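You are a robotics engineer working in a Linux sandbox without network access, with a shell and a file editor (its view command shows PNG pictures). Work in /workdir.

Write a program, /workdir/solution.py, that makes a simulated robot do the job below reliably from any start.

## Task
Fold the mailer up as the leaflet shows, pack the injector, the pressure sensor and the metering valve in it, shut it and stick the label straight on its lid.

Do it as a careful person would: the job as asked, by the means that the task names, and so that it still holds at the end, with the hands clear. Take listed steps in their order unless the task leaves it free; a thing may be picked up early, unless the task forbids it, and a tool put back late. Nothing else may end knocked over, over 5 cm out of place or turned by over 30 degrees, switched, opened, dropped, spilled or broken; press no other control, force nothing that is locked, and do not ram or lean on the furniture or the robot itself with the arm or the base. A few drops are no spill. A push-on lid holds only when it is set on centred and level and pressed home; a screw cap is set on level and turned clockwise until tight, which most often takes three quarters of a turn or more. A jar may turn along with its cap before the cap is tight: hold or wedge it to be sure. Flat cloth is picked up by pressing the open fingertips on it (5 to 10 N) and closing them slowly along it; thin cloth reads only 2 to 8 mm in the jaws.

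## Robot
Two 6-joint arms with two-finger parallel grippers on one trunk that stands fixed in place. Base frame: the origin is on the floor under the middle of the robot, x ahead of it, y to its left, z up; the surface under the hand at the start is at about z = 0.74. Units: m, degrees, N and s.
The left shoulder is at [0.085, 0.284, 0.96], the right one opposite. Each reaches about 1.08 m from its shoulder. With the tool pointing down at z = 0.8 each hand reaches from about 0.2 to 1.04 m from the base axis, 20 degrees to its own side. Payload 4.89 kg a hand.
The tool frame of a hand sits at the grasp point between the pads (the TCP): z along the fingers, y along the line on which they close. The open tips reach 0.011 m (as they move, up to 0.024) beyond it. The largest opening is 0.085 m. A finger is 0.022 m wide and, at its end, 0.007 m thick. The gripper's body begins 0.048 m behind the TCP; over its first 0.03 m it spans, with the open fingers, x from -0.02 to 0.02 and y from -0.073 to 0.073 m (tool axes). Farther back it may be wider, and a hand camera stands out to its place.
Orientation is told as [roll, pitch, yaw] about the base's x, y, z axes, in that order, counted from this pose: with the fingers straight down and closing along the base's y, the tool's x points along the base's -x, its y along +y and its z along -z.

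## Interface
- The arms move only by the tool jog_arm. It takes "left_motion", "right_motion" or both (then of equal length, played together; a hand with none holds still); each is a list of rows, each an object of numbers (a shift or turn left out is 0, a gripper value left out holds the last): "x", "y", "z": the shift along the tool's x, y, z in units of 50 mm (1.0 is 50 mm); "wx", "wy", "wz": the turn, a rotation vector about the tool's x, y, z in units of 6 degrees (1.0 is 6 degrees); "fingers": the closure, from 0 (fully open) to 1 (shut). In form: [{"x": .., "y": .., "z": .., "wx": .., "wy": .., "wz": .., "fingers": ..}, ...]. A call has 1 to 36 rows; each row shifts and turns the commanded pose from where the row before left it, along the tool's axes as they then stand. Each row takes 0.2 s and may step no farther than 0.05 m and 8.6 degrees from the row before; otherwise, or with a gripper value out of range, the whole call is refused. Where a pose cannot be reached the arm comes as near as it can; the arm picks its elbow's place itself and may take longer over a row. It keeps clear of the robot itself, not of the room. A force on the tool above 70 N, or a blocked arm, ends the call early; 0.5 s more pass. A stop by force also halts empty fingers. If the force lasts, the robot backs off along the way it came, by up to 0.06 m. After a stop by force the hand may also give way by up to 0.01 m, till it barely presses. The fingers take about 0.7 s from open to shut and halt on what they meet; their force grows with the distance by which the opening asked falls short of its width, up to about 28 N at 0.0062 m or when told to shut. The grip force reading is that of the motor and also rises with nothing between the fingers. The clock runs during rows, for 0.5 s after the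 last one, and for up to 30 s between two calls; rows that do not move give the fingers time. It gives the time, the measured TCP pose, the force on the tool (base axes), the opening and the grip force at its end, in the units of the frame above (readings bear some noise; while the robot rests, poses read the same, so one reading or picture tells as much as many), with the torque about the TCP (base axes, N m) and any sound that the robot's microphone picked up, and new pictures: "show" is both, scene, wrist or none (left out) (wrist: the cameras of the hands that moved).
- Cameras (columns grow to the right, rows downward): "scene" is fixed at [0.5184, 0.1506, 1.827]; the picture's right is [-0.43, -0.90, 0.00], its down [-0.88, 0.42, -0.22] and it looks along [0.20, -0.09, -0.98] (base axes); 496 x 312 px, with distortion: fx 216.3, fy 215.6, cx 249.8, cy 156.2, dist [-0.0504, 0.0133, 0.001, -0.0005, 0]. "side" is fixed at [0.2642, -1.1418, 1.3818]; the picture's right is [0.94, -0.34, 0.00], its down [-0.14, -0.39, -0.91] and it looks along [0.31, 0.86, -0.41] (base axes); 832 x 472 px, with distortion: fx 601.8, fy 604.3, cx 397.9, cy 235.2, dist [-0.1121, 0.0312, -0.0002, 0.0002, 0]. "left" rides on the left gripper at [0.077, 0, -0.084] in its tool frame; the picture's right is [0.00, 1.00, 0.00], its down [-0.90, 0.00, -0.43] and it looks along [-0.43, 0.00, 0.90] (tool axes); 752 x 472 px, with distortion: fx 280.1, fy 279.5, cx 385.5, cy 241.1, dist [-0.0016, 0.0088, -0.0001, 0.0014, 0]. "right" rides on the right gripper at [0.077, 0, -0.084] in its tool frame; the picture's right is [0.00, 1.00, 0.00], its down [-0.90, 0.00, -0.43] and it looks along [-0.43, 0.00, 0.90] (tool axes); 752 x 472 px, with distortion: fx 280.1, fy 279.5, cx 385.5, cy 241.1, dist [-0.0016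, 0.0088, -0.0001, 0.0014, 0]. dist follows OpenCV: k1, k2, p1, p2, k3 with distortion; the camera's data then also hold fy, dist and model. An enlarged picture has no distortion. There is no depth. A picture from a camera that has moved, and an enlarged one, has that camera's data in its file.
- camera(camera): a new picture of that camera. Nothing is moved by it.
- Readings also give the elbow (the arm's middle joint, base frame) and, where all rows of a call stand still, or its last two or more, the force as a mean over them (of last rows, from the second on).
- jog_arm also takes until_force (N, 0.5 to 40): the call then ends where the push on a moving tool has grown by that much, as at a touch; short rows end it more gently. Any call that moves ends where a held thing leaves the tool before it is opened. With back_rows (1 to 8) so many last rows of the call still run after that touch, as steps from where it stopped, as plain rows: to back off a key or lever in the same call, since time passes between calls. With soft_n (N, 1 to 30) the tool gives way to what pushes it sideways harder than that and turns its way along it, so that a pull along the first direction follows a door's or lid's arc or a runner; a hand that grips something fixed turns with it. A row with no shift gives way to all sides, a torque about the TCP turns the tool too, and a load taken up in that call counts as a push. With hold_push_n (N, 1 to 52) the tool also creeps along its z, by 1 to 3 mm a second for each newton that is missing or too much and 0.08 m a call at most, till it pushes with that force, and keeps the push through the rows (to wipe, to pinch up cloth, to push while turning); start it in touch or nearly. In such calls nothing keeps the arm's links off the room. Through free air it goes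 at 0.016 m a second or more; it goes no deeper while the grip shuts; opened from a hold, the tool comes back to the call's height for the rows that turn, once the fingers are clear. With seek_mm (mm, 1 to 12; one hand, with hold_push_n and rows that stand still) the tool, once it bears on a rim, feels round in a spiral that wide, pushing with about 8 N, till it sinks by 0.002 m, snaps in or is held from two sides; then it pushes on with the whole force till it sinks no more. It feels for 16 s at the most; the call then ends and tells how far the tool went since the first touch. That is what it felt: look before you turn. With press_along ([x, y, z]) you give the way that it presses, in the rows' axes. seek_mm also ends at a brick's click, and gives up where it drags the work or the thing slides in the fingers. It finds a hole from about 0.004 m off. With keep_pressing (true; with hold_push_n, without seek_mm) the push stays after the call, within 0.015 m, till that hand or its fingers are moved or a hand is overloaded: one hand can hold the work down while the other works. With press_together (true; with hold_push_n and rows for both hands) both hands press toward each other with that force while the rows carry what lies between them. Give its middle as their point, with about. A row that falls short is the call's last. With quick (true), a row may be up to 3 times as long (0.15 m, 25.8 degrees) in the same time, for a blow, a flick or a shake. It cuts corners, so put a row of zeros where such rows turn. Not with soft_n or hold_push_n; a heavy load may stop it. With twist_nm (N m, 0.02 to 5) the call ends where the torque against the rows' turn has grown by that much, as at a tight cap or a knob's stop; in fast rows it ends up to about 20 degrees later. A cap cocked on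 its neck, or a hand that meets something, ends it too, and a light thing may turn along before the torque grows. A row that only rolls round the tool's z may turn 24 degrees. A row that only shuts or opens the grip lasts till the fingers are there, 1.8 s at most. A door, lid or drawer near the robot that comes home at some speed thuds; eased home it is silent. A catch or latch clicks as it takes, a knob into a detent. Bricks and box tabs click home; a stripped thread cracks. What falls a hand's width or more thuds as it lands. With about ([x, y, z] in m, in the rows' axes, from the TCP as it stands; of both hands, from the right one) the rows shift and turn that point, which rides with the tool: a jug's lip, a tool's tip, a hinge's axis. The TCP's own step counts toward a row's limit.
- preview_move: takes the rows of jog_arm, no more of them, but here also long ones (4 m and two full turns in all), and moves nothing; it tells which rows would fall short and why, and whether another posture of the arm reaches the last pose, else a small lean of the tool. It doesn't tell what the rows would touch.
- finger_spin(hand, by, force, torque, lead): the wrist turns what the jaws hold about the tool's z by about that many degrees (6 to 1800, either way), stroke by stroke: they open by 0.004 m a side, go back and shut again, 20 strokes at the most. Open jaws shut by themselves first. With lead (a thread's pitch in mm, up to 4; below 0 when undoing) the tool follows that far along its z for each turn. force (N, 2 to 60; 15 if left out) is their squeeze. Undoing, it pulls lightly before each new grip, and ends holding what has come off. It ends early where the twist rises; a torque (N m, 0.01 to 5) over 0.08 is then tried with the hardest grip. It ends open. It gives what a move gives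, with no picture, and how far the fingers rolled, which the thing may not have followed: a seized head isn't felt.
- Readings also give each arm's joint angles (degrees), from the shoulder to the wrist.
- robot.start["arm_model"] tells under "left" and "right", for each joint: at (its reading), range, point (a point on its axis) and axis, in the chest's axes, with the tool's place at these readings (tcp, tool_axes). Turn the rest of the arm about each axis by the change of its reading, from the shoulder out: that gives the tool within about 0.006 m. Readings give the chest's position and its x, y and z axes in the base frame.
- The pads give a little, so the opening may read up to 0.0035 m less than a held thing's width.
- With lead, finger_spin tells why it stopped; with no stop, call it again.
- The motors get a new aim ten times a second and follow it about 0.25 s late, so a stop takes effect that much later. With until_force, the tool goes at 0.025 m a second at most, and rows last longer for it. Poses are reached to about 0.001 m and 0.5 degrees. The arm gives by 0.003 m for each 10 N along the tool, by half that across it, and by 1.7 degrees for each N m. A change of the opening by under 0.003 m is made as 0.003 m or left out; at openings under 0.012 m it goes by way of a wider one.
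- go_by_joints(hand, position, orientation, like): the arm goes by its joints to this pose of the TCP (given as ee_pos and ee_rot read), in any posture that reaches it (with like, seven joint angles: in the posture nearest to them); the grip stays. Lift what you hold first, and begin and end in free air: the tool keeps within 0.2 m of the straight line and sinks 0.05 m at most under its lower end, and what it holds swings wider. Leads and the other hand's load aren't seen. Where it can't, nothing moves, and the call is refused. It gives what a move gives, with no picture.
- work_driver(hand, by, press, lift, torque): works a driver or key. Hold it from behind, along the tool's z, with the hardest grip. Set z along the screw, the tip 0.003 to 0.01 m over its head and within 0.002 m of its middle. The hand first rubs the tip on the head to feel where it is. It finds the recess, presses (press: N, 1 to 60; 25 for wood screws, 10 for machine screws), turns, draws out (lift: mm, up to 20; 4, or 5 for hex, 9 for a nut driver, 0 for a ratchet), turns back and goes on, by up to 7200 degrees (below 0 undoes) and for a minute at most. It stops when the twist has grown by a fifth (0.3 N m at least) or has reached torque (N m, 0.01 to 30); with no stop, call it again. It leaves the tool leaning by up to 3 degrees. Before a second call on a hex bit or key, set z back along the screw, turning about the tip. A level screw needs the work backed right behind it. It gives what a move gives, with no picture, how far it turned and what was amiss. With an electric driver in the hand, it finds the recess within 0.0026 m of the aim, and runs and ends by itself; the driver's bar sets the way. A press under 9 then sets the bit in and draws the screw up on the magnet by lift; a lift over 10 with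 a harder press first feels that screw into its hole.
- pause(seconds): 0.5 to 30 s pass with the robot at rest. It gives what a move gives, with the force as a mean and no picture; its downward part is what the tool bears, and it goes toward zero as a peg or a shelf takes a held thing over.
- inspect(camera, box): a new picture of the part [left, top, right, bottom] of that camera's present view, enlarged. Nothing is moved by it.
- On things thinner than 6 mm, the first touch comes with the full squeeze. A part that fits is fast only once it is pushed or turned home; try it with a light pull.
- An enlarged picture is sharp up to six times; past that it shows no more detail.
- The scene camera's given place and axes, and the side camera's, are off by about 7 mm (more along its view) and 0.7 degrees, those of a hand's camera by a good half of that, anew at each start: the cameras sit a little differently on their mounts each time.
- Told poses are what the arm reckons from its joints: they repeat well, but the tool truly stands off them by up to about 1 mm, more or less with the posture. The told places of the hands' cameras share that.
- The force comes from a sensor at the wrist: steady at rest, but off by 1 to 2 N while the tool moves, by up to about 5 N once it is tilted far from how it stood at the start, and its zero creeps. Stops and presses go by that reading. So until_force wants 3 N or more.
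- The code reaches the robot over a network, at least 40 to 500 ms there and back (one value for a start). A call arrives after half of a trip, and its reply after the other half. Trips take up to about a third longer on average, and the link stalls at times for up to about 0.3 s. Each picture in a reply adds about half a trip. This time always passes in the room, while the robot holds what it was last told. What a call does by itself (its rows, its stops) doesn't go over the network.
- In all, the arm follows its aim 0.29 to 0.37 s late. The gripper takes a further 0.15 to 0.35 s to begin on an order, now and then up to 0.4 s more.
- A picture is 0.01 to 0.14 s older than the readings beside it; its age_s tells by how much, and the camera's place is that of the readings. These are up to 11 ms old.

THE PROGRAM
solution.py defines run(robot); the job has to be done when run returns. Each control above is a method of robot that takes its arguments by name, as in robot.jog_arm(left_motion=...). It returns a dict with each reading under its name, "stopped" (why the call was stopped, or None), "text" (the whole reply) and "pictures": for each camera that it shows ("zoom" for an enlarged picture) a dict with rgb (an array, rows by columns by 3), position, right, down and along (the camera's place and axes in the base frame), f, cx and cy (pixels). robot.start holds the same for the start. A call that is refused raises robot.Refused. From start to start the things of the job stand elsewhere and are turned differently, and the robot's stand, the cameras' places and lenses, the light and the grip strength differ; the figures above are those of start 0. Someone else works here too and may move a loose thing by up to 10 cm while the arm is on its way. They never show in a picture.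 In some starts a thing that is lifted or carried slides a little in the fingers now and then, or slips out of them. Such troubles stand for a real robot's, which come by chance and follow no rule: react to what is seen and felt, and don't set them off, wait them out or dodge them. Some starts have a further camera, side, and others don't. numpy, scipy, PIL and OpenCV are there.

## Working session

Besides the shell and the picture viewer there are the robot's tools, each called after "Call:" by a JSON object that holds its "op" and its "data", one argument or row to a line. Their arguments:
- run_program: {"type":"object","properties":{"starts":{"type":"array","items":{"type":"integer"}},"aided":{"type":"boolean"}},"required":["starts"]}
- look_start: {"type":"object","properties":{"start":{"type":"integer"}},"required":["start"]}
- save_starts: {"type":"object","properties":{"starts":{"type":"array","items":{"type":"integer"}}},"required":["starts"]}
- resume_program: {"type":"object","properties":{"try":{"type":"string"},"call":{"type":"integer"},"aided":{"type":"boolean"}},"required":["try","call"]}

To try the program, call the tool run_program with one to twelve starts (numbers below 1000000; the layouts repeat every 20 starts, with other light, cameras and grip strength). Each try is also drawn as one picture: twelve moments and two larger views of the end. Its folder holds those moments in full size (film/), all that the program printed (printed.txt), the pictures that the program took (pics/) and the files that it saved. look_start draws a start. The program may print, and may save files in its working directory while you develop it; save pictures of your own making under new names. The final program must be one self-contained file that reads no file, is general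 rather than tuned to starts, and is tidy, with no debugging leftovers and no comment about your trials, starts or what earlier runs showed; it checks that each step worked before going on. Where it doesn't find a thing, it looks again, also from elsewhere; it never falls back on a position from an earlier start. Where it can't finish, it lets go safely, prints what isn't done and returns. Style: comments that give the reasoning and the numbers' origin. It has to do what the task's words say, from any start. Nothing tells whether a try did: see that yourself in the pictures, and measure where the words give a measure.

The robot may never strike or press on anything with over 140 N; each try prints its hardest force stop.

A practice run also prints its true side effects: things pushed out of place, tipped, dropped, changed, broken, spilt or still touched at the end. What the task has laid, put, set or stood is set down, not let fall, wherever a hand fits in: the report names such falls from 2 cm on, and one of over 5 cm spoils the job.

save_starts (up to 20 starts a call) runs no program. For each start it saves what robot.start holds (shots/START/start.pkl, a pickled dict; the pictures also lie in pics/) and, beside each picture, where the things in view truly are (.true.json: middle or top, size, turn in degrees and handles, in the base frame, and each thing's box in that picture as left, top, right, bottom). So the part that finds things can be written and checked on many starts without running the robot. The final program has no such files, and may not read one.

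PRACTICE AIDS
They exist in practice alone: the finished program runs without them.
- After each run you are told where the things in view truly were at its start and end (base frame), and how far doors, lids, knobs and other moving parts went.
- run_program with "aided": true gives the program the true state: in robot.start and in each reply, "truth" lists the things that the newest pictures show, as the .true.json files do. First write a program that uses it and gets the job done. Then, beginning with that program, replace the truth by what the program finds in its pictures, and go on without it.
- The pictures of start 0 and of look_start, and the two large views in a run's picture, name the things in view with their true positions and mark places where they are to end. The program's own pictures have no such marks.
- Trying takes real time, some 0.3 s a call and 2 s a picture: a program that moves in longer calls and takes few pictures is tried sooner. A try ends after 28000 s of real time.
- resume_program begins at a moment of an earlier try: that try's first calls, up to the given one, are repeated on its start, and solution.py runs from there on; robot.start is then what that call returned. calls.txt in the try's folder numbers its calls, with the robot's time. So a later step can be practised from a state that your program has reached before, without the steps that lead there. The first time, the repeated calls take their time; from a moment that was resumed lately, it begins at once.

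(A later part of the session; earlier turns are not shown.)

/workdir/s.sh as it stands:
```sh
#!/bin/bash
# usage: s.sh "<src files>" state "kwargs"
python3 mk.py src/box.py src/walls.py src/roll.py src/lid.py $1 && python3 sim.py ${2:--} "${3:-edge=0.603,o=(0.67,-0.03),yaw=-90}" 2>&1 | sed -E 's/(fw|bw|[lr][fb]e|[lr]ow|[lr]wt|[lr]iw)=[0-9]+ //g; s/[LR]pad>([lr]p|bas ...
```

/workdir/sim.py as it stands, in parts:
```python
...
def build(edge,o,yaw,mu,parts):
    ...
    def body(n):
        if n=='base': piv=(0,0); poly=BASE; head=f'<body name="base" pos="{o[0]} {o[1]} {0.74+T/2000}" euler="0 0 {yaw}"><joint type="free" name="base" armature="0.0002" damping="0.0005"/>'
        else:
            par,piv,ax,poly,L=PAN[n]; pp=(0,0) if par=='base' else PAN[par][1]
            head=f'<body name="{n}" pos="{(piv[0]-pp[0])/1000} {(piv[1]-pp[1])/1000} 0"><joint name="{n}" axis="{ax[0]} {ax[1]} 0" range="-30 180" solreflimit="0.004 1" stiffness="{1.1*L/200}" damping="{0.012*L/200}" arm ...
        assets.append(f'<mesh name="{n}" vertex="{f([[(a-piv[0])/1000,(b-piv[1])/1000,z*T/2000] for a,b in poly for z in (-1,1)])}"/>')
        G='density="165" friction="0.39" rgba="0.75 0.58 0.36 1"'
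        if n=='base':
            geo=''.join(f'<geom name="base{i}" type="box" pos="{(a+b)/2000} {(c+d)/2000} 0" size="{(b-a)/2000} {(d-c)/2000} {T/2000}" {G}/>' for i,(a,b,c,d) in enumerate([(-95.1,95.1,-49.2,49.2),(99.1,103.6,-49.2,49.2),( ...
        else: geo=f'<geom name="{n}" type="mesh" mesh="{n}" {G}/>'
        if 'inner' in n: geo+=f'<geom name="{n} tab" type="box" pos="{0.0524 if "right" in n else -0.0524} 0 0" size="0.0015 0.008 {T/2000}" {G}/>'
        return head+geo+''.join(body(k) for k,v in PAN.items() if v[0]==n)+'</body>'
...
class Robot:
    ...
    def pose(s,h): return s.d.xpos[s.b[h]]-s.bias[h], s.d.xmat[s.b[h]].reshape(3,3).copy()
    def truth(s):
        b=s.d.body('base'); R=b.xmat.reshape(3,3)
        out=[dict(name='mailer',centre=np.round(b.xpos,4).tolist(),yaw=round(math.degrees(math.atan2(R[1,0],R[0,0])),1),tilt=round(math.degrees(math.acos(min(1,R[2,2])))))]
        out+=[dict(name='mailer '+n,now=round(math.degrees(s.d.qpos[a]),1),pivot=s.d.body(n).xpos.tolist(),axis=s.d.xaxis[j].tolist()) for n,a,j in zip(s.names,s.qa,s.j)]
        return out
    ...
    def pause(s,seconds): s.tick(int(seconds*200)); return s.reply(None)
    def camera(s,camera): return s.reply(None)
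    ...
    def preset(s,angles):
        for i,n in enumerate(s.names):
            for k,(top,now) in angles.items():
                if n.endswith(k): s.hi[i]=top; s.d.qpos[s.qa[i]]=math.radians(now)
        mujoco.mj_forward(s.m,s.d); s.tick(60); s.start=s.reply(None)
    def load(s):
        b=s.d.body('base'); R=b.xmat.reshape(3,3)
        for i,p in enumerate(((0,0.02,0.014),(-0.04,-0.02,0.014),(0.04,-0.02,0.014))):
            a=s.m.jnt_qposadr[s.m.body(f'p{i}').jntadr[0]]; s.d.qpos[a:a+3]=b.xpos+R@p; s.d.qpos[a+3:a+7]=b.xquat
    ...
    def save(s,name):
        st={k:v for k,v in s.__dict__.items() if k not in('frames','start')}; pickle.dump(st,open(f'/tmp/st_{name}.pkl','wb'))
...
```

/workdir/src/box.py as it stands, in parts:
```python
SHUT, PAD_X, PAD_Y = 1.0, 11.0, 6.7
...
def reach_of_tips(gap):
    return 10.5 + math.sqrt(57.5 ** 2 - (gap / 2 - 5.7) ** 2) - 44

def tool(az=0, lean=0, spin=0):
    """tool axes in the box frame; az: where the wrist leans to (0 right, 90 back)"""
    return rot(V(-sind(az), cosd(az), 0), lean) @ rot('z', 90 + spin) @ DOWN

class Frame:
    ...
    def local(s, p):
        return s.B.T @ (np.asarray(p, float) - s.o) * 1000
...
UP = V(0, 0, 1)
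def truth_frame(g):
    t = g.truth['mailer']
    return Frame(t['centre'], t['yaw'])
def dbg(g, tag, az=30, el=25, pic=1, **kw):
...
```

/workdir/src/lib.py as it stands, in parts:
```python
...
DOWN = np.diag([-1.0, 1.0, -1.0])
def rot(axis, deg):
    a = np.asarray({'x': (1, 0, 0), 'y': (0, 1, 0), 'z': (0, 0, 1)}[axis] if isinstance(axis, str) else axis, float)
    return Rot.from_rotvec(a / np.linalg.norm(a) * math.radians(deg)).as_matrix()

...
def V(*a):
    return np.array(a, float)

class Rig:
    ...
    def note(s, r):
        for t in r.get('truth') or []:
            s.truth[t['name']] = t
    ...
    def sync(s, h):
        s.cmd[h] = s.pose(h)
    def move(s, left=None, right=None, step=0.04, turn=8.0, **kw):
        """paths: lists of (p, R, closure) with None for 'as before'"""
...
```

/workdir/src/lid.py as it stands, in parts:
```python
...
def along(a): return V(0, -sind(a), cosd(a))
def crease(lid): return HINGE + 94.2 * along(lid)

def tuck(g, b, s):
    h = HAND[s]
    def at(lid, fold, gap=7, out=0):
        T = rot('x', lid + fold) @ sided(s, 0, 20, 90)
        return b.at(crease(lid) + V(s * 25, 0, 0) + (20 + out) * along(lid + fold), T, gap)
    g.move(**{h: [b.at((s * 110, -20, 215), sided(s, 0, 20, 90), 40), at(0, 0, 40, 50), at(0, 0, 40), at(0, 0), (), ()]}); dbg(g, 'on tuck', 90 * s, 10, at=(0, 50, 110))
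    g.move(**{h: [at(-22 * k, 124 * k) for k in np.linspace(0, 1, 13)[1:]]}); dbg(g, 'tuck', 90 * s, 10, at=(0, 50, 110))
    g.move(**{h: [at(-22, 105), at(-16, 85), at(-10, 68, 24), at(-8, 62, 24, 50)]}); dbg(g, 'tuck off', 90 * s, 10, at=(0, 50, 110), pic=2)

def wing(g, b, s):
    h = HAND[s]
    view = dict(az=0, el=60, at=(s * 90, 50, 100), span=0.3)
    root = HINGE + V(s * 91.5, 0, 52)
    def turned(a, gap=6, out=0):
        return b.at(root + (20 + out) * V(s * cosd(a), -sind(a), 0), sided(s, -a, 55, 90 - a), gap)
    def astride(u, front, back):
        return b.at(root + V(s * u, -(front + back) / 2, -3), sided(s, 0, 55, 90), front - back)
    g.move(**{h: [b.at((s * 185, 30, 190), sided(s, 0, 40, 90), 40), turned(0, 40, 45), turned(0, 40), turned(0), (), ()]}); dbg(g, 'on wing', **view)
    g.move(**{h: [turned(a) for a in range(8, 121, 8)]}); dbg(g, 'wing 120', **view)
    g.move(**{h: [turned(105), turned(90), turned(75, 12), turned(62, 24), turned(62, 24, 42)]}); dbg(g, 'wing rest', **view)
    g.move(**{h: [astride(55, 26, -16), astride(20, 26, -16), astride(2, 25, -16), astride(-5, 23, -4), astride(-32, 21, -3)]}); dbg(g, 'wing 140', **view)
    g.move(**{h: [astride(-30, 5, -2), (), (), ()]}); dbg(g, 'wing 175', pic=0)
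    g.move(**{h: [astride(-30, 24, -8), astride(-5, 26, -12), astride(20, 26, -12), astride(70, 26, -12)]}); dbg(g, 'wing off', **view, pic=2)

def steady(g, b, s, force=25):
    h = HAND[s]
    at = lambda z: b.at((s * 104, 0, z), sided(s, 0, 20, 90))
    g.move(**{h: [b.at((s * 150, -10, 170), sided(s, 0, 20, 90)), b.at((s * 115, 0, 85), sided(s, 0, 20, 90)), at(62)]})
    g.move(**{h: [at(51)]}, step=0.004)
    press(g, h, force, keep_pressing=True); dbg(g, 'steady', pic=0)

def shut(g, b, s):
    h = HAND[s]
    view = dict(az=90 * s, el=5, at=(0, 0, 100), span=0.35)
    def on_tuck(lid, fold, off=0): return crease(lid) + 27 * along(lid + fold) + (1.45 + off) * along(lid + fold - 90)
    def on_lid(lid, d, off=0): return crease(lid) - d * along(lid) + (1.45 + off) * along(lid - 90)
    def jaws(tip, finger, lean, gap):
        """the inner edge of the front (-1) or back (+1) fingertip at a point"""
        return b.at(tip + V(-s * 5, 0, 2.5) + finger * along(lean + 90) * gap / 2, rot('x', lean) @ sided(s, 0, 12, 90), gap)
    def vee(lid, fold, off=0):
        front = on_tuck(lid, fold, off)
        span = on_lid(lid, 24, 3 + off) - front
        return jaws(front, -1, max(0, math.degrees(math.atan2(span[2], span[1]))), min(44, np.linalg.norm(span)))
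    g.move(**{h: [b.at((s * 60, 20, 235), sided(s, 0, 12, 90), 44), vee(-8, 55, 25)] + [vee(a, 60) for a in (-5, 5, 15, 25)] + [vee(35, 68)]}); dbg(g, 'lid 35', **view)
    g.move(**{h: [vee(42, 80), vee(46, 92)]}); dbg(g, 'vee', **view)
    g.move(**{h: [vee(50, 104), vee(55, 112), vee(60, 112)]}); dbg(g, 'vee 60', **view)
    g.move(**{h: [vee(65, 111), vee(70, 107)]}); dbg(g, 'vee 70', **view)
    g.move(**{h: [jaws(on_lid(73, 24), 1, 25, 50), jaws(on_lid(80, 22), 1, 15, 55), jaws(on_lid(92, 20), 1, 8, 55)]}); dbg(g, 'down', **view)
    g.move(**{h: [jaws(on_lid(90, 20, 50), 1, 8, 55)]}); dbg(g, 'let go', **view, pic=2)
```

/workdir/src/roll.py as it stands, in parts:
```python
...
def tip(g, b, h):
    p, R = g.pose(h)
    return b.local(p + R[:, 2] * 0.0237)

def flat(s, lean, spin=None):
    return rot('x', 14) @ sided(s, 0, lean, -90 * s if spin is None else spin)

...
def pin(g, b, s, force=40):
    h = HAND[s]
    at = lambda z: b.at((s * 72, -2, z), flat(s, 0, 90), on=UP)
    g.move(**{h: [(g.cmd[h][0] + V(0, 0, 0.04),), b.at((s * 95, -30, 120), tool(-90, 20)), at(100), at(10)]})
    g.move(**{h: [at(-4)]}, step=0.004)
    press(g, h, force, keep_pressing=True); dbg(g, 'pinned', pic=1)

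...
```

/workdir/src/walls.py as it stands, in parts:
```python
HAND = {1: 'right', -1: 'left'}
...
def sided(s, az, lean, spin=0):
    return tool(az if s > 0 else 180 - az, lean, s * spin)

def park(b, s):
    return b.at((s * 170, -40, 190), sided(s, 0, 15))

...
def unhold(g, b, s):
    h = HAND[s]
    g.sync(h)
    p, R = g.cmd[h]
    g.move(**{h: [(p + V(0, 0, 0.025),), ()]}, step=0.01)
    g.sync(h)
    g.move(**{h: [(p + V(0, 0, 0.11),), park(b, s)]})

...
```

```bash
cd /workdir
python3 - <<'E'
s=open('src/lid.py').read()
a=s.index("    g.move(**{h: [at(-22 * k"); b=s.index('def wing')
s=s[:a]+'''    g.move(**{h: [at(-50 * k, 138 * k) for k in np.linspace(0, 1, 13)[1:]]}); dbg(g, 'tuck', 90 * s, 10, at=(0, 50, 110))
    g.move(**{h: [at(-58, 128), at(-66, 115), at(-74, 100)]}); dbg(g, 'lid back', 90 * s, 10, at=(0, 50, 110))
    g.move(**{h: [at(-62, 90), at(-48, 80), at(-36, 72, 24), at(-34, 68, 24, 50)]}); dbg(g, 'tuck off', 90 * s, 10, at=(0, 50, 110), pic=2)

'''+s[b:]
open('src/lid.py','w').write(s)
s=open('src/roll.py').read().replace("b.at((s * 72, -2, z), flat(s, 0, 90), on=UP)","b.at((s * 72, 4, z), flat(s, 0, 90), on=UP)"); open('src/roll.py','w').write(s)
s=open('sim.py').read().replace('range="-30 180"','range="-90 180"'); open('sim.py','w').write(s)
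E
cat > src/pack.py <<'E'

def wrap(a): return (a + 180) % 360 - 180

# grip point from the part's middle (along it toward its plug, across it), height of its axis, width there; place in the box, lean
PARTS = {'metering valve': ((3, 0), 11, 22, (43, 21), 17),
         'pressure sensor': ((-2, 0), 12, 23, (-48, 22), 17),
         'injector': ((-10, -7.5), 11, 19, (4, -6), -2)}

def pack(g, b, name, xy, yaw):
    (du, dv), axis, width, (u, v), lean = PARTS[name]
    f = Frame(xy, yaw)
    turn = wrap(2 * yaw) / 2
    flip = round(wrap(yaw - turn))
    T = rot('z', turn - yaw) @ DOWN
    at = lambda z, gap: f.at((du, dv, z), T, gap)
    g.move(left=[at(110, 55), at(axis - 6, 55)[:2]][:1] + [at(40, 55), at(axis - 5, 55)])
    g.move(left=[at(axis - 6, width)[:2] + (SHUT,), (), (), ()], step=0.004); dbg(g, 'gripped', pic=0)
    g.move(left=[at(75, width)[:2], (), (), ()]); dbg(g, 'lifted', pic=0)
    print(g.last['left_contact_force'], g.last['left_ft_torque'])
    last = wrap(b.yaw + 180 - flip)
    T = rot('x', lean) @ rot('z', last - b.yaw) @ DOWN
    put = lambda z, gap=width: b.at(V(u, v, 2.9 + axis) + (z - 6) * along(lean), T, gap)
    p0, p1 = g.cmd['left'][0], b.at((-130, -12, 75), tool(), width)[0]
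    g.move(left=[(p0 + (p1 - p0) * k, rot('z', turn + (last - turn) * k) @ DOWN) for k in (0.33, 0.67, 1)] + [put(70)[:2], put(14)[:2]]); dbg(g, 'over', pic=0)
    g.move(left=[put(-3)[:2]], step=0.003, until_force=3.5); dbg(g, f'down {b.local(g.pose("left")[0] + g.pose("left")[1][:, 2] * reach_of_tips(width) / 1000).round(1)}', pic=0)
    g.move(left=[(None, None, 1 - (width + 6) / 85), ()]); dbg(g, 'open', pic=0)
    g.move(left=[put(75)[:2]], step=0.015)
    g.sync('left')
    g.move(left=[b.at((-130, -20, 130), T)[:2], (b.at((-200, -20, 130), T)[0], DOWN)], show='scene'); dbg(g, 'packed', pic=0)
    for n in PARTS: print('    ', n, truth_frame(g).local(g.truth[n]['centre']).round(), round(wrap(g.truth[n]['yaw'] - truth_frame(g).yaw)), g.truth[n]['tilt'])
E
cat > src/r6.py <<'E'
def run(robot):
    if 'SIM' in globals(): robot.preset({'front wall':(130,90),'back wall':(146,90),'ear':(172,90),'outer wall':(104,90),'wall top':(97,90),'inner wall':(110,90), 'wing':(172,92)})
    g = Rig(robot)
    g.note(robot.camera(camera='scene'))
    if 'SIM' in globals(): pin(g, truth_frame(g), -1)
    tuck(g, truth_frame(g), 1)
    g.move(right=[park(truth_frame(g), 1)])
    unhold(g, truth_frame(g), -1)
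    dbg(g, 'end', pic=2)
    save(g, 'lid')
    if 'SIM' in globals(): return
    g.note(robot.camera(camera='scene'))
    for n in PARTS:
        pack(g, truth_frame(g), n, g.truth[n]['centre'], g.truth[n]['yaw'])
E
./s.sh "src/pack.py src/r6.py"; grep -n "" runs/037_start14/calls.txt | sed -n '118,132p'
```

```text
[pinned] t=8 rlw=88 llw=88 (0.670 -0.030 -90.0 t0) L F[2, 0, 40] e6 g0 R F[0, 0, 0] e0 g85
[on tuck] t=13 lid=6 rlw=87 llw=87 (0.670 -0.030 -90.0 t0) L F[0, 0, 40] e7 g0 R F[1, -1, 2] e1 g14
       Rpad>tf 19.8
[tuck] t=16 lid=-45 tf=139 rlw=87 llw=87 (0.670 -0.030 -89.9 t0) L F[0, 1, 40] e7 g0 R F[5, -10, 10] e3 g12
       Rpad>tf 19.7, Rpad>lid 5.4
[lid back] t=18 lid=-72 tf=106 rlw=86 llw=86 (0.670 -0.030 -89.9 t0) L F[-1, 1, 40] e7 g0 R F[3, -1, 3] e1 g5
       Rpad>tf 15.7, 
[tuck off] t=20 lid=-35 tf=72 rlw=86 llw=86 (0.670 -0.030 -89.8 t0) L F[0, 0, 40] e7 g0 R F[0, 0, 0] e0 g22
       Rpad>tf 5.8, 
[end] t=28 lid=-33 tf=69 rlw=85 llw=85 (0.670 -0.030 -89.9 t0) L F[0, 0, 0] e0 g0 R F[0, 0, 0] e0 g0
sim 28 s in 4 s
118:118 264.1 s jog_arm
119:119 265.7 s jog_arm
120:120 267.6 s jog_arm
121:121 272.4 s jog_arm
122:122 276.4 s jog_arm
123:123 280.2 s jog_arm
124:124 284.1 s jog_arm
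125:125 286.4 s jog_arm
126:126 288.3 s jog_arm
127:127 288.4 s inspect
128:128 292.0 s jog_arm
129:129 297.7 s jog_arm
130:130 300.3 s jog_arm
131:131 300.5 s inspect
132:132 302.4 s jog_arm
```

Call:
{"op": "resume_program", "data": {
  "try": "037_start14",
  "call": 126,
  "aided": true
}}

```text
start 14: the program ran to its end; ended at 380 s after 36 calls; force stops 0; side effects: none; picture: runs/038_start14/film.png
truly, at the start (base frame, m): mailer middle [0.715, -0.007, 0.741], turned -85.0 degrees; injector middle [0.649, 0.325, 0.75], turned -84.0 degrees; mailer inside top [0.719, -0.007, 0.743], turned -85.0 degrees; pressure sensor middle [0.802, 0.307, 0.752], turned -74.0 degrees; metering valve middle [0.89, 0.216, 0.751], turned -115.0 degrees; label middle [0.722, -0.403, 0.816], turned -114.0 degrees; mailer right front ear middle [0.651, -0.134, 0.741], turned to -0.0 degrees (shut 90.0, open 0.0); mailer right inner wall middle [0.73, -0.195, 0.741], turned to 0.0 degrees (shut 90.0, open 0.0); mailer right wall top middle [0.728, -0.167, 0.741], turned to 0.0 degrees (shut 90.0, open 0.0); mailer right outer wall middle [0.725, -0.137, 0.741], turned to -0.0 degrees (shut 90.0, open 0.0); mailer front wall middle [0.64, -0.013, 0.741], turned to 0.0 degrees (shut 90.0, open 0.0); mailer right back ear middle [0.798, -0.122, 0.741], turned to 0.0 degrees (shut 90.0, open 0.0); label feeder middle [0.77, -0.424, 0.777], turned -114.0 degrees; mailer left inner wall middle [0.7, 0.181, 0.741], turned to 0.0 degrees (shut 90.0, open 0.0); mailer left wall top middle [0.702, 0.152, 0.741], turned to -0.0 degrees (shut 90.0, open 0.0); mailer left outer wall middle [0.704, 0.122, 0.741], turned to -0.0 degrees (shut 90.0, open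 0.0)
truly, at the end (base frame, m): mailer middle [0.649, -0.032, 0.741], turned -94.0 degrees; injector middle [0.635, -0.025, 0.753], turned 86.0 degrees; mailer inside top [0.653, -0.033, 0.743], turned -94.0 degrees; pressure sensor middle [0.671, 0.015, 0.755], turned 85.0 degrees; metering valve middle [0.667, -0.081, 0.754], turned 82.0 degrees; label middle [0.722, -0.403, 0.816], turned -114.0 degrees; mailer left lid wing middle [0.712, 0.054, 0.845], turned to 93.2 degrees (shut 90.0, open 0.0); mailer left wall top middle [0.656, 0.068, 0.794], turned to 93.5 degrees (shut 90.0, open 0.0); mailer left outer wall middle [0.656, 0.071, 0.768], turned to 89.5 degrees (shut 90.0, open 0.0); mailer left front ear middle [0.628, 0.069, 0.767], turned to 89.4 degrees (shut 90.0, open 0.0); mailer left inner wall middle [0.656, 0.064, 0.768], turned to 85.7 degrees (shut 90.0, open 0.0); mailer right lid wing middle [0.7, -0.127, 0.845], turned to 92.8 degrees (shut 90.0, open 0.0); mailer left back ear middle [0.684, 0.066, 0.767], turned to 89.4 degrees (shut 90.0, open 0.0); mailer right wall top middle [0.642, -0.132, 0.794], turned to 93.9 degrees (shut 90.0, open 0.0); mailer right outer wall middle [0.642, -0.136, 0.768], turned to 89.5 degrees (shut 90.0, open 0.0); mailer right inner wall middle [0.643, -0.129, 0.768], turned to 85.3 degrees (shut 90.0, open 0.0)
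truly, parts that move: mailer right front ear turns from 90 (shut) to 0 (open) degrees: -0 at the start, -0 to 89.4 on the way, 89.4 at the end; mailer right inner wall turns from 90 (shut) to 0 (open) degrees: 0 at the start, 0 to 85.3 on the way, 85.3 at the end; mailer right wall top turns from 90 (shut) to 0 (open) degrees: 0 at the start, 0 to 94.5 on the way, 93.9 at the end; mailer right outer wall turns from 90 (shut) to 0 (open) degrees: -0 at the start, -0 to 89.5 on the way, 89.5 at the end; mailer front wall turns from 90 (shut) to 0 (open) degrees: 0 at the start, 0 to 89.3 on the way, 89.3 at the end; mailer right back ear turns from 90 (shut) to 0 (open) degrees: 0 at the start, 0 to 0 on the way, 0 at the end; mailer left inner wall turns from 90 (shut) to 0 (open) degrees: 0 at the start, 0 to 85.7 on the way, 85.7 at the end; mailer left wall top turns from 90 (shut) to 0 (open) degrees: -0 at the start, -0 to 94.1 on the way, 93.5 at the end
ector [-356.  -25.   10.] 10 12
[gripped] t=339 rlw=93 rwt=94 row=90 riw=85 tf=70 lid=-30 fw=89 bw=89 low=90 llw=93 (0.649 -0.032 -94.0 t0) L F[0, 0, 0] e1 g22 R F[0, 0, 0] e1 g0
[lifted] t=341 rlw=93 rwt=94 row=90 riw=85 tf=70 lid=-30 fw=89 bw=89 llw=93 lwt=94 (0.649 -0.032 -94.0 t0) L F[0, 0, -1] e1 g22 R F[0, 1, 0] e1 g0
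[0.4, -0.5, -0.7] [0.07, 0.06, -0.01]
[over] t=347 liw=86 lwt=94 low=90 bw=89 lfe=89 fw=89 llw=93 lid=-30 tf=70 riw=85 (0.649 -0.032 -94.0 t0) L F[-1, -1, -2] e1 g22 R F[0, 0, 0] e1 g0
   >> ["stopped in row 6 (left hand): the force on the tool changed by as much as was asked; the commanded pose now lies on the row's line, as far along as the tool got"]
[down [-48.   22.6  11.3]] t=349 liw=86 lwt=94 low=90 bw=89 lfe=89 fw=89 llw=93 lid=-30 tf=70 riw=85 (0.649 -0.032 -94.0 t0) L F[-1, -1, -2] e0 g22 R F[0, 0, 0] e1 g0
[open] t=350 liw=86 lwt=94 low=90 bw=89 lfe=89 fw=89 llw=93 lid=-30 tf=70 riw=85 (0.649 -0.032 -94.0 t0) L F[-1, -1, -1] e0 g29 R F[0, 0, 0] e1 g0
[packed] t=356 lwt=94 llw=93 low=90 lfe=89 liw=86 rlw=93 rwt=94 row=90 riw=85 tf=70 (0.649 -0.032 -94.0 t0) L F[0, -1, 0] e1 g29 R F[-1, 0, 0] e1 g0
     metering valve [47. 20. 14.] -180 0
     pressure sensor [-48.  19.  15.] 179 24
     injector [-356.  -25.   10.] 10 12
[gripped] t=361 rlw=93 rwt=94 row=90 riw=85 tf=70 lid=-30 fw=89 low=90 lfe=89 lwt=94 (0.649 -0.032 -94.0 t0) L F[0, 0, 1] e2 g19 R F[0, 0, 0] e1 g0
[lifted] t=363 rlw=93 rwt=94 row=90 riw=85 tf=70 lid=-30 fw=89 bw=89 lwt=94 low=90 (0.649 -0.032 -94.0 t0) L F[1, 0, -3] e2 g19 R F[0, 0, 0] e1 g0
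[0.7, -0.4, -2.9] [0.13, 0.1, -0.01]
[over] t=370 fw=89 bw=89 lid=-30 riw=85 rwt=94 row=90 liw=86 lwt=94 lfe=89 low=90 (0.649 -0.032 -94.0 t0) L F[1, -1, -3] e1 g19 R F[0, 1, 0] e1 g0
   >> ["stopped in row 6 (left hand): the force on the tool changed by as much as was asked; the commanded pose now lies on the row's line, as far along as the tool got"]
[down [ 3.4 -6.8  8.9]] t=372 fw=89 bw=89 riw=85 rwt=94 row=90 liw=86 lid=-30 lwt=94 lfe=89 low=90 (0.649 -0.032 -94.0 t0) L F[1, 0, -2] e0 g19 R F[0, 1, 0] e1 g0
[open] t=374 fw=89 bw=89 riw=85 rwt=94 row=90 liw=86 lid=-30 lwt=94 lfe=89 low=90 (0.649 -0.032 -94.0 t0) L F[1, 0, 0] e0 g25 R F[0, 0, 0] e1 g0
[packed] t=380 llw=93 lwt=94 low=90 lfe=89 liw=86 rlw=93 rwt=94 row=90 riw=85 tf=70 (0.649 -0.032 -94.0 t0) L F[0, 0, 0] e1 g25 R F[0, 1, 0] e1 g0
     metering valve [48. 21. 14.] 176 0
     pressure sensor [-48.  19.  15.] 179 24
     injector [ -6. -14.  13.] -180 12
```

```bash
cd /workdir
python3 - <<'E'
s=open('src/lid.py').read()
s=s.replace("[b.at((s * 60, 20, 235), sided(s, 0, 12, 90), 44), vee(-8, 55, 25)] + [vee(a, 60) for a in (-5, 5, 15, 25)] + [vee(35, 68)]","[b.at((s * 60, 60, 225), sided(s, 0, 12, 90), 44), vee(-36, 70, 30), vee(-36, 70, 12)] + [vee(a, 68) for a in (-30, -15, 0, 12, 25)] + [vee(35, 72)]").replace("vee(42, 80), vee(46, 92)","vee(42, 82), vee(46, 92)")
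s+='''
def press_lid(g, b, s):
    h = HAND[s]
    at = lambda z: b.at((0, -34, z), sided(s, 0, 0, 90))
    g.move(**{h: [at(100), at(66)]})
    for z in (56, 52, 48):
        g.move(**{h: [at(z)]}, step=0.004); dbg(g, f'press {tip(g, b, h).round(1)}', pic=0)
    g.move(**{h: [at(60), at(110), park(b, s)]})
'''
open('src/lid.py','w').write(s)
E
cat > src/r7.py <<'E'
def run(robot):
    if 'SIM' in globals(): robot.load()
    g = Rig(robot)
    g.note(robot.camera(camera='scene'))
    steady(g, truth_frame(g), -1)
    shut(g, truth_frame(g), 1)
    press_lid(g, truth_frame(g), 1)
    unhold(g, truth_frame(g), -1)
    g.robot.pause(seconds=3)
    g.move(left=[()], show='both'); dbg(g, 'end', pic=2)
E
./s.sh src/r7.py lid; tail -1 runs/038_start14/calls.txt; head -12 runs/038_start14/printed.txt | sed -E 's/(fw|[lr][fb]e|[lr]ow|[lr]wt|[lr]iw)=[0-9]+ //g' | cut -c1-170
```

```text
[steady] t=34 lid=-32 tf=67 rlw=85 llw=85 (0.670 -0.030 -89.9 t0) L F[0, 3, 25] e4 g0 R F[0, 0, 0] e0 g0
       Lpad>lwt 12.1
[lid 35] t=39 lid=33 tf=78 rlw=84 llw=86 (0.670 -0.031 -89.9 t0) L F[0, 8, 25] e4 g0 R F[-2, 1, 6] e2 g46
       Lpad>lwt 13.1, Rpad>tf 10.1, Rpad>lid 2.7
[vee] t=40 lid=45 tf=89 rlw=86 llw=87 (0.670 -0.031 -89.9 t0) L F[0, 8, 25] e4 g0 R F[-3, 0, 5] e2 g45
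       Rpad>lid 4.5, Rpad>tf 2.6, Lpad>lwt 13.1, 
[vee 60] t=42 lid=61 tf=101 rlw=86 llw=88 (0.670 -0.031 -89.8 t0) L F[0, 8, 25] e4 g0 R F[-5, -2, 5] e2 g39
       Rpad>lid 5.6, Rpad>tf 4.3, Lpad>lwt 13.1, 
[vee 70] t=42 lid=71 tf=98 rlw=86 llw=88 (0.670 -0.032 -89.8 t0) L F[0, 8, 25] e4 g0 R F[-4, -2, 4] e2 g39
       Rpad>lid 5.1, Rpad>tf 3.0, Lpad>lwt 13.2, 
[down] t=44 lid=89 tf=88 rlw=87 llw=88 (0.670 -0.032 -89.8 t0) L F[0, 8, 25] e4 g0 R F[-1, -1, 4] e2 g54
       Rpad>tf 2.4, Lpad>lwt 13.5, Rpad>lid 6.1
[let go] t=45 lid=54 tf=72 rlw=86 llw=88 (0.670 -0.032 -89.8 t0) L F[0, 8, 25] e4 g0 R F[2, 0, 1] e0 g54
       Rpad>lid 2.5, Lpad>lwt 13.5, 
[press [  0.2 -35.   61.3]] t=47 lid=85 tf=33 rlw=87 llw=88 (0.671 -0.033 -89.7 t0) L F[0, 8, 25] e3 g0 R F[-4, -1, 15] e5 g0
       Rpad>lid 11.3, Lpad>lwt 13.5, Rpad>tf 8.0, 
[press [  0.2 -34.8  59. ]] t=48 lid=86 tf=22 rlw=87 llw=88 (0.671 -0.033 -89.7 t0) L F[0, 8, 25] e3 g0 R F[-3, -1, 20] e7 g0
       Rpad>lid 10.0, Lpad>lwt 13.6, 
[press [  0.2 -34.5  56.9]] t=48 lid=88 tf=10 rlw=87 llw=88 (0.671 -0.033 -89.7 t0) L F[0, 8, 25] e3 g0 R F[-2, -1, 25] e9 g0
       Rpad>lid 10.9, Lpad>lwt 13.7, 
[end] t=60 lid=8 tf=68 rlw=85 llw=86 (0.671 -0.036 -89.7 t0) L F[0, 0, 0] e0 g0 R F[0, 0, 0] e0 g0
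       Rpad>lid 7.9, Lpad>lwt 13.7, Rpad>tf 2.9
sim 60 s in 6 s
162 379.5 s jog_arm
[on tuck] t=292 llw=93 bw=90 rlw=93 (0.654 -0.034 -94.0 t0) L F[1, 1, 40] e0 g0 R F[0, 0, 0] e1 g7
[tuck] t=296 tf=132 lid=-43 rlw=93 bw=89 llw=93 (0.654 -0.034 -94.0 t0) L F[1, 0, 39] e0 g0 R F[7, 2, 14] e6 g10
   >> ['stopped in row 7 (right hand): the held thing left the tool; the commanded pose is now the measured one']
[lid back] t=299 tf=106 lid=-60 rlw=93 bw=89 llw=93 (0.654 -0.034 -94.0 t0) L F[1, 0, 40] e0 g0 R F[1, 1, 5] e0 g7
[tuck off] t=301 tf=70 bw=89 llw=93 rlw=93 lid=-30 (0.654 -0.034 -94.0 t0) L F[1, 0, 39] e0 g0 R F[0, 0, 1] e1 g24
[end] t=311 rlw=93 llw=93 (0.649 -0.032 -94.0 t0) L F[0, -1, 1] e0 g0 R F[0, 0, 0] e1 g0
[gripped] t=316 rlw=93 tf=70 lid=-30 llw=93 bw=89 (0.649 -0.032 -94.0 t0) L F[0, -1, 0] e1 g22 R F[0, 1, 0] e1 g0
[lifted] t=318 rlw=93 tf=70 llw=93 lid=-30 bw=89 (0.649 -0.032 -94.0 t0) L F[0, 0, -2] e1 g22 R F[0, 0, 0] e1 g0
[0.5, -0.4, -1.6] [0.06, 0.06, -0.01]
[over] t=324 bw=89 rlw=93 lid=-30 tf=70 (0.649 -0.032 -94.0 t0) L F[-1, -1, -2] e1 g22 R F[0, 0, 0] e1 g0
   >> ["stopped in row 5 (left hand): the force on the tool changed by as much as was asked; the commanded pose now lies on the row's line, as far along as the tool got"]
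[down [43.3 21.3 13.1]] t=326 bw=89 rlw=93 lid=-30 tf=70 (0.649 -0.032 -94.0 t0) L F[0, -2, 0] e0 g22 R F[0, 1, 0] e1 g0
```

```bash
cd /workdir && python3 - <<'E'
s=open('src/lid.py').read()
a=s.index('def shut'); b=s.index('def press_lid')
s=s[:a]+'''def shut(g, b, s):
    h = HAND[s]
    view = dict(az=90 * s, el=5, at=(0, 0, 100), span=0.35)
    def on_lid(lid, d=20): return crease(lid) - d * along(max(lid, 0)) + 1.45 * along(lid - 90)
    def behind(tip, lean, gap):
        """the inner edge of the back fingertip at a point"""
        return b.at(tip + V(-s * 5, 0, 1.5) + along(lean + 90) * gap / 2, rot('x', lean) @ sided(s, 0, 8, 90), gap)
    def vee(lid, fold):
        span = on_lid(lid) - crease(lid) - 27 * along(lid + fold) - 1.45 * along(lid + fold - 90)
        return behind(on_lid(lid), math.degrees(math.atan2(span[2], span[1])), np.linalg.norm(span))
    g.move(**{h: [b.at((s * 40, 70, 225), sided(s, 0, 8, 90), 80), behind(on_lid(-45, -60), 0, 80), behind(on_lid(-45, 0), 0, 80)] +
              [behind(on_lid(a, d), 0, 80) for a, d in ((-30, 12), (-15, 12), (0, 12), (15, 16), (30, 20), (42, 20), (50, 20))]}); dbg(g, 'lid 50', **view)
    g.move(**{h: [behind(on_lid(50), -8, 80), behind(on_lid(50), -8, 43), (), vee(50, 70), vee(50, 85)]}); dbg(g, 'vee', **view)
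    g.move(**{h: [vee(50, 100), vee(52, 112), vee(56, 120), ()]}); dbg(g, 'vee 56', **view)
    g.move(**{h: [vee(62, 119), vee(67, 116), vee(70, 113)]}); dbg(g, 'vee 70', **view)
    g.move(**{h: [behind(on_lid(74), 32, 44), behind(on_lid(80), 20, 52), behind(on_lid(86), 12, 55), behind(on_lid(94), 8, 55)]}); dbg(g, 'down', **view)
    g.move(**{h: [behind(on_lid(90) + 50 * UP, 8, 55)]}); dbg(g, 'let go', **view, pic=2)

'''+s[b:]
open('src/lid.py','w').write(s)
E
./s.sh src/r7.py lid | head -16;  ./s.sh src/r7.py lid "edge=0.603,o=(0.67,-0.03),yaw=-90" >/dev/null
```

```text
[steady] t=34 lid=-32 tf=67 rlw=85 llw=85 (0.670 -0.030 -89.9 t0) L F[0, 3, 25] e4 g0 R F[0, 0, 0] e0 g0
       Lpad>lwt 12.1
[lid 50] t=39 lid=47 tf=66 rlw=86 llw=88 (0.670 -0.031 -89.9 t0) L F[0, 8, 25] e4 g0 R F[0, -1, 4] e1 g80
       Lpad>lwt 13.1, Rpad>lid 2.9, Rpad>tf 1.7
[vee] t=41 lid=49 tf=85 rlw=86 llw=88 (0.670 -0.031 -90.1 t0) L F[0, 8, 25] e4 g0 R F[-2, 0, 3] e1 g36
       Rpad>lid 4.1, Lpad>lwt 13.5, Rpad>tf 3.6
[vee 56] t=43 lid=56 tf=117 rlw=86 llw=88 (0.670 -0.032 -90.0 t0) L F[0, 8, 25] e4 g0 R F[-4, -1, 5] e2 g26
       Rpad>lid 8.0, Rpad>tf 7.5, Lpad>lwt 13.5, 
[vee 70] t=44 lid=70 tf=110 rlw=86 llw=88 (0.670 -0.032 -89.9 t0) L F[0, 8, 25] e4 g0 R F[-4, -1, 4] e2 g28
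       Rpad>lid 4.7, Rpad>tf 5.6, Lpad>lwt 13.3, 
[down] t=46 lid=92 tf=86 rlw=87 llw=87 (0.659 -0.036 -95.8 t0) L F[-1, 4, 25] e2 g0 R F[0, 1, 5] e2 g54
       Rpad>tf 3.8, Lpad>lwt 18.8, Rpad>fw 14.2, Rpad>lid 7.1
[let go] t=47 lid=50 tf=72 rlw=86 llw=87 (0.659 -0.036 -95.8 t0) L F[0, 4, 24] e2 g0 R F[2, 0, 0] e0 g54
       Rpad>lid 3.4, Lpad>lwt 21.8, 
[press [  0.1 -35.   61.3]] t=49 lid=85 tf=32 rlw=87 llw=87 (0.659 -0.037 -95.8 t0) L F[1, 10, 9] e13 g0 R F[-4, 0, 15] e5 g0
       Rpad>lid 7.5, Lpad>lwt 24.7, Lpad>low 25.7, Rpad>tf 8.2, 
```

```bash
cd /workdir && sed -i 's/behind(on_lid(74), 32, 44), behind(on_lid(80), 20, 52), behind(on_lid(86), 12, 55), behind(on_lid(94), 8, 55)/behind(on_lid(72), 14, 46), behind(on_lid(80), 6, 55), behind(on_lid(87), 6, 55), behind(on_lid(94), 6, 55)/' src/lid.py && ./s.sh src/r7.py lid | sed -n 9,14p
```

```text
[vee 70] t=44 lid=70 tf=110 rlw=86 llw=88 (0.670 -0.032 -89.9 t0) L F[0, 8, 25] e4 g0 R F[-4, -1, 4] e2 g28
       Rpad>lid 4.7, Rpad>tf 5.6, Lpad>lwt 13.3, 
[down] t=46 lid=91 tf=87 rlw=87 llw=87 (0.669 -0.033 -90.3 t0) L F[0, 8, 25] e3 g0 R F[0, -1, 4] e2 g54
       Rpad>tf 3.3, Lpad>lwt 13.8, Rpad>fw 5.0, Rpad>lid 6.1
[let go] t=47 lid=54 tf=72 rlw=86 llw=88 (0.669 -0.033 -90.3 t0) L F[0, 8, 25] e3 g0 R F[2, 0, 1] e0 g54
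       Rpad>lid 2.1, Lpad>lwt 13.9, 
```

Call:
{"op": "resume_program", "data": {
  "try": "038_start14",
  "call": 162,
  "aided": true
}}

```text
start 14: the program ran to its end; ended at 423 s after 22 calls; force stops 0; side effects: none; picture: runs/039_start14/film.png
truly, at the start (base frame, m): mailer middle [0.715, -0.007, 0.741], turned -85.0 degrees; injector middle [0.649, 0.325, 0.75], turned -84.0 degrees; mailer inside top [0.719, -0.007, 0.743], turned -85.0 degrees; pressure sensor middle [0.802, 0.307, 0.752], turned -74.0 degrees; metering valve middle [0.89, 0.216, 0.751], turned -115.0 degrees; label middle [0.722, -0.403, 0.816], turned -114.0 degrees; mailer right front ear middle [0.651, -0.134, 0.741], turned to -0.0 degrees (shut 90.0, open 0.0); mailer right inner wall middle [0.73, -0.195, 0.741], turned to 0.0 degrees (shut 90.0, open 0.0); mailer right wall top middle [0.728, -0.167, 0.741], turned to 0.0 degrees (shut 90.0, open 0.0); mailer right outer wall middle [0.725, -0.137, 0.741], turned to -0.0 degrees (shut 90.0, open 0.0); mailer front wall middle [0.64, -0.013, 0.741], turned to 0.0 degrees (shut 90.0, open 0.0); mailer right back ear middle [0.798, -0.122, 0.741], turned to 0.0 degrees (shut 90.0, open 0.0); label feeder middle [0.77, -0.424, 0.777], turned -114.0 degrees; mailer left inner wall middle [0.7, 0.181, 0.741], turned to 0.0 degrees (shut 90.0, open 0.0); mailer left wall top middle [0.702, 0.152, 0.741], turned to -0.0 degrees (shut 90.0, open 0.0); mailer left outer wall middle [0.704, 0.122, 0.741], turned to -0.0 degrees (shut 90.0, open 0.0)
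truly, at the end (base frame, m): mailer middle [0.649, -0.032, 0.741], turned -94.0 degrees; injector middle [0.649, 0.325, 0.75], turned -84.0 degrees; pressure sensor middle [0.802, 0.307, 0.752], turned -74.0 degrees; metering valve middle [0.858, 0.141, 0.758], turned -99.0 degrees; label middle [0.722, -0.403, 0.816], turned -114.0 degrees; mailer right wall top middle [0.643, -0.132, 0.794], turned to 93.9 degrees (shut 90.0, open 0.0); mailer left wall top middle [0.656, 0.068, 0.794], turned to 93.5 degrees (shut 90.0, open 0.0); mailer left front ear middle [0.628, 0.069, 0.767], turned to 89.4 degrees (shut 90.0, open 0.0); mailer right outer wall middle [0.642, -0.136, 0.768], turned to 89.5 degrees (shut 90.0, open 0.0); mailer right lid wing middle [0.644, -0.123, 0.773], turned to 92.8 degrees (shut 90.0, open 0.0); mailer left outer wall middle [0.657, 0.071, 0.768], turned to 89.5 degrees (shut 90.0, open 0.0); mailer left lid wing middle [0.657, 0.058, 0.773], turned to 93.3 degrees (shut 90.0, open 0.0); mailer right inner wall middle [0.643, -0.129, 0.768], turned to 85.3 degrees (shut 90.0, open 0.0); mailer left inner wall middle [0.656, 0.064, 0.768], turned to 85.7 degrees (shut 90.0, open 0.0); mailer lid middle [0.65, -0.032, 0.792], turned to 91.5 degrees (shut 90.0, open 0.0); mailer front wall middle [0.6, -0.029, 0.768], turned to 89.2 degrees (shut 90.0, open 0.0)
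truly, parts that move: mailer right front ear turns from 90 (shut) to 0 (open) degrees: -0 at the start, -0 to -0 on the way, -0 at the end; mailer right inner wall turns from 90 (shut) to 0 (open) degrees: 0 at the start, 0 to 85.3 on the way, 85.3 at the end; mailer right wall top turns from 90 (shut) to 0 (open) degrees: 0 at the start, 0 to 94.4 on the way, 93.9 at the end; mailer right outer wall turns from 90 (shut) to 0 (open) degrees: -0 at the start, -0 to 89.5 on the way, 89.5 at the end; mailer front wall turns from 90 (shut) to 0 (open) degrees: 0 at the start, 0 to 89.4 on the way, 89.2 at the end; mailer right back ear turns from 90 (shut) to 0 (open) degrees: 0 at the start, 0 to 0 on the way, 0 at the end; mailer left inner wall turns from 90 (shut) to 0 (open) degrees: 0 at the start, 0 to 85.7 on the way, 85.7 at the end; mailer left wall top turns from 90 (shut) to 0 (open) degrees: -0 at the start, -0 to 94 on the way, 93.5 at the end
[steady] t=387 lwt=94 low=90 liw=86 lfe=89 llw=93 bw=89 fw=89 lid=-30 tf=70 rlw=93 (0.649 -0.032 -94.0 t0) L F[-6, 0, 24] e3 g0 R F[0, 0, 0] e1 g0
[lid 50] t=392 tf=70 llw=93 lwt=94 low=90 liw=86 lfe=89 lid=46 fw=89 rlw=93 bw=92 (0.649 -0.032 -94.0 t0) L F[-5, 0, 24] e3 g0 R F[1, -1, 3] e2 g81
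[vee] t=394 llw=93 lwt=94 tf=85 low=90 liw=86 lid=48 lfe=89 fw=89 rlw=93 bw=91 (0.649 -0.032 -94.0 t0) L F[-5, 0, 24] e3 g0 R F[-1, 1, 3] e1 g37
[vee 56] t=397 llw=93 tf=116 lwt=94 low=90 liw=86 lid=53 lfe=89 fw=89 rlw=93 bw=91 (0.649 -0.032 -94.0 t0) L F[-5, 0, 24] e3 g0 R F[-3, -1, 5] e3 g27
[vee 70] t=398 tf=111 lwt=94 llw=93 low=90 liw=86 lid=67 lfe=89 fw=89 rlw=93 bw=91 (0.649 -0.032 -94.0 t0) L F[-4, 0, 24] e3 g0 R F[-2, 0, 5] e2 g29
[down] t=401 lwt=94 fw=89 tf=88 llw=93 low=90 liw=86 lfe=89 lid=92 bw=91 rlw=93 (0.649 -0.032 -94.0 t0) L F[-4, 0, 24] e3 g0 R F[-1, 1, 4] e2 g55
[let go] t=402 lwt=94 llw=93 low=90 liw=86 lfe=89 lid=92 fw=89 tf=88 bw=91 rwt=94 (0.649 -0.032 -94.0 t0) L F[-4, 0, 24] e3 g0 R F[0, 0, 0] e1 g55
[press [  0.1 -34.9  57.1]] t=406 lwt=94 lid=91 llw=93 low=90 liw=86 fw=89 tf=88 lfe=89 bw=91 rlw=93 (0.649 -0.032 -94.0 t0) L F[-4, 0, 24] e3 g0 R F[0, 0, 0] e1 g0
[press [  0.  -34.5  52.7]] t=407 lwt=94 lid=91 llw=93 low=90 tf=88 fw=89 liw=86 lfe=89 bw=91 rlw=93 (0.649 -0.032 -94.0 t0) L F[-4, 0, 24] e3 g0 R F[0, 0, 0] e1 g0
[press [  0.2 -34.4  52.1]] t=408 lwt=94 lid=92 llw=93 low=90 fw=89 tf=88 liw=86 lfe=89 bw=91 rlw=93 (0.649 -0.032 -94.0 t0) L F[-4, 0, 23] e3 g0 R F[-1, 0, 6] e4 g0
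[end] t=422 rwt=94 lwt=94 lfe=89 row=90 rlw=93 low=90 llw=93 riw=85 liw=86 lid=92 fw=89 (0.649 -0.032 -94.0 t0) L F[0, -2, 0] e1 g0 R F[-1, 0, 0] e0 g0
```

View /workdir/runs/039_start14/film.png

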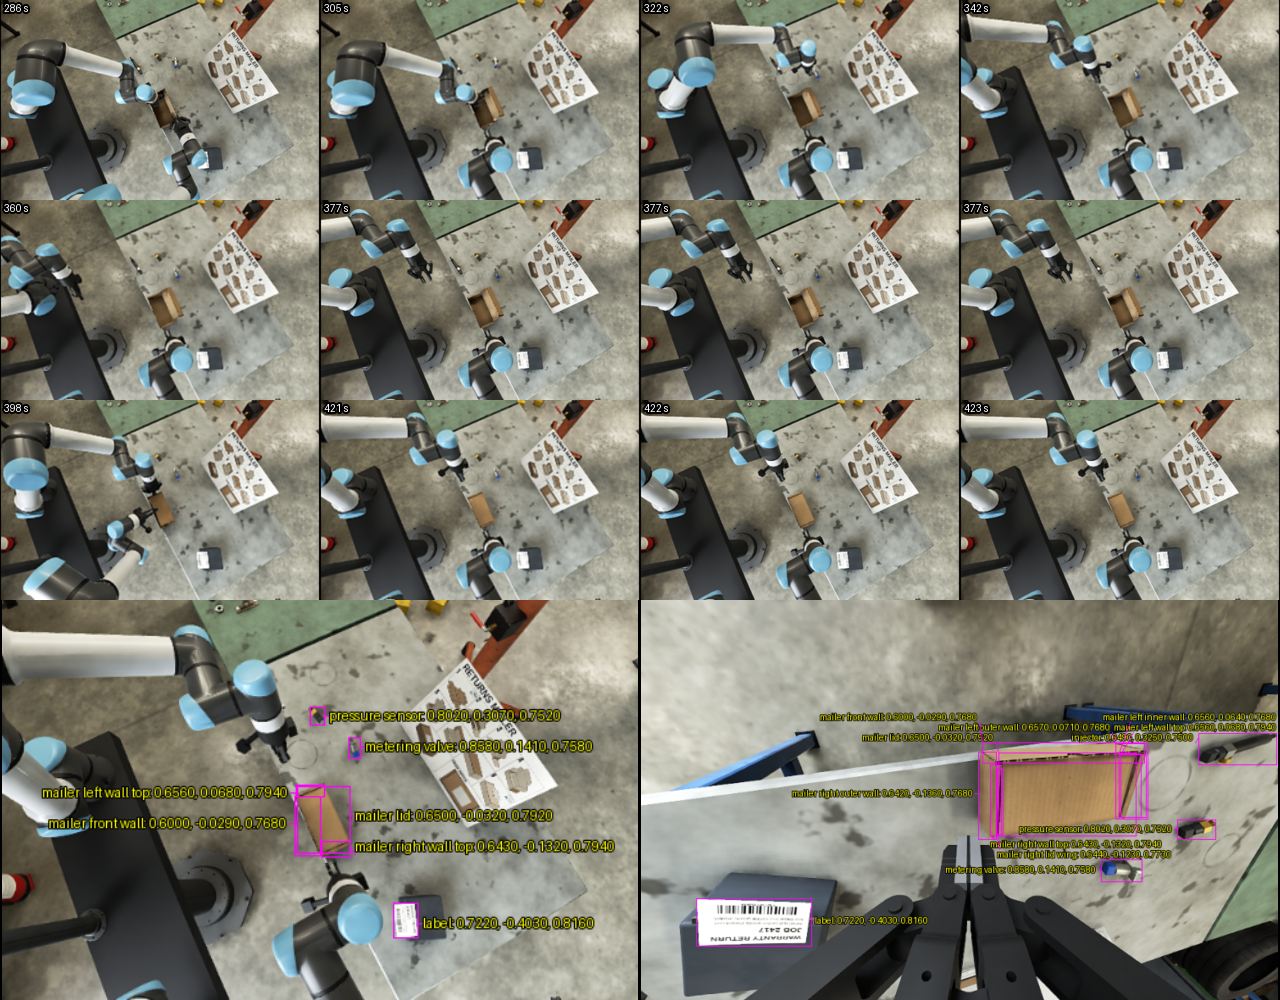

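```bash
cd /workdir && tail -12 runs/039_start14/calls.txt; ls runs/039_start14/pics | tail -14
```

```text
173 402.0 s camera
174 402.2 s inspect
175 404.5 s jog_arm
176 405.9 s jog_arm
177 406.9 s jog_arm
178 408.0 s jog_arm
179 411.9 s jog_arm
180 413.5 s jog_arm
181 417.4 s jog_arm
182 421.1 s pause
183 422.1 s jog_arm
184 422.4 s inspect
213_scene.json
213_scene.png
214_scene.json
214_scene.png
225_side.json
225_side.png
226_zoom.json
226_zoom.png
236_left.json
236_left.png
236_scene.json
236_scene.png
237_zoom.json
237_zoom.png
```

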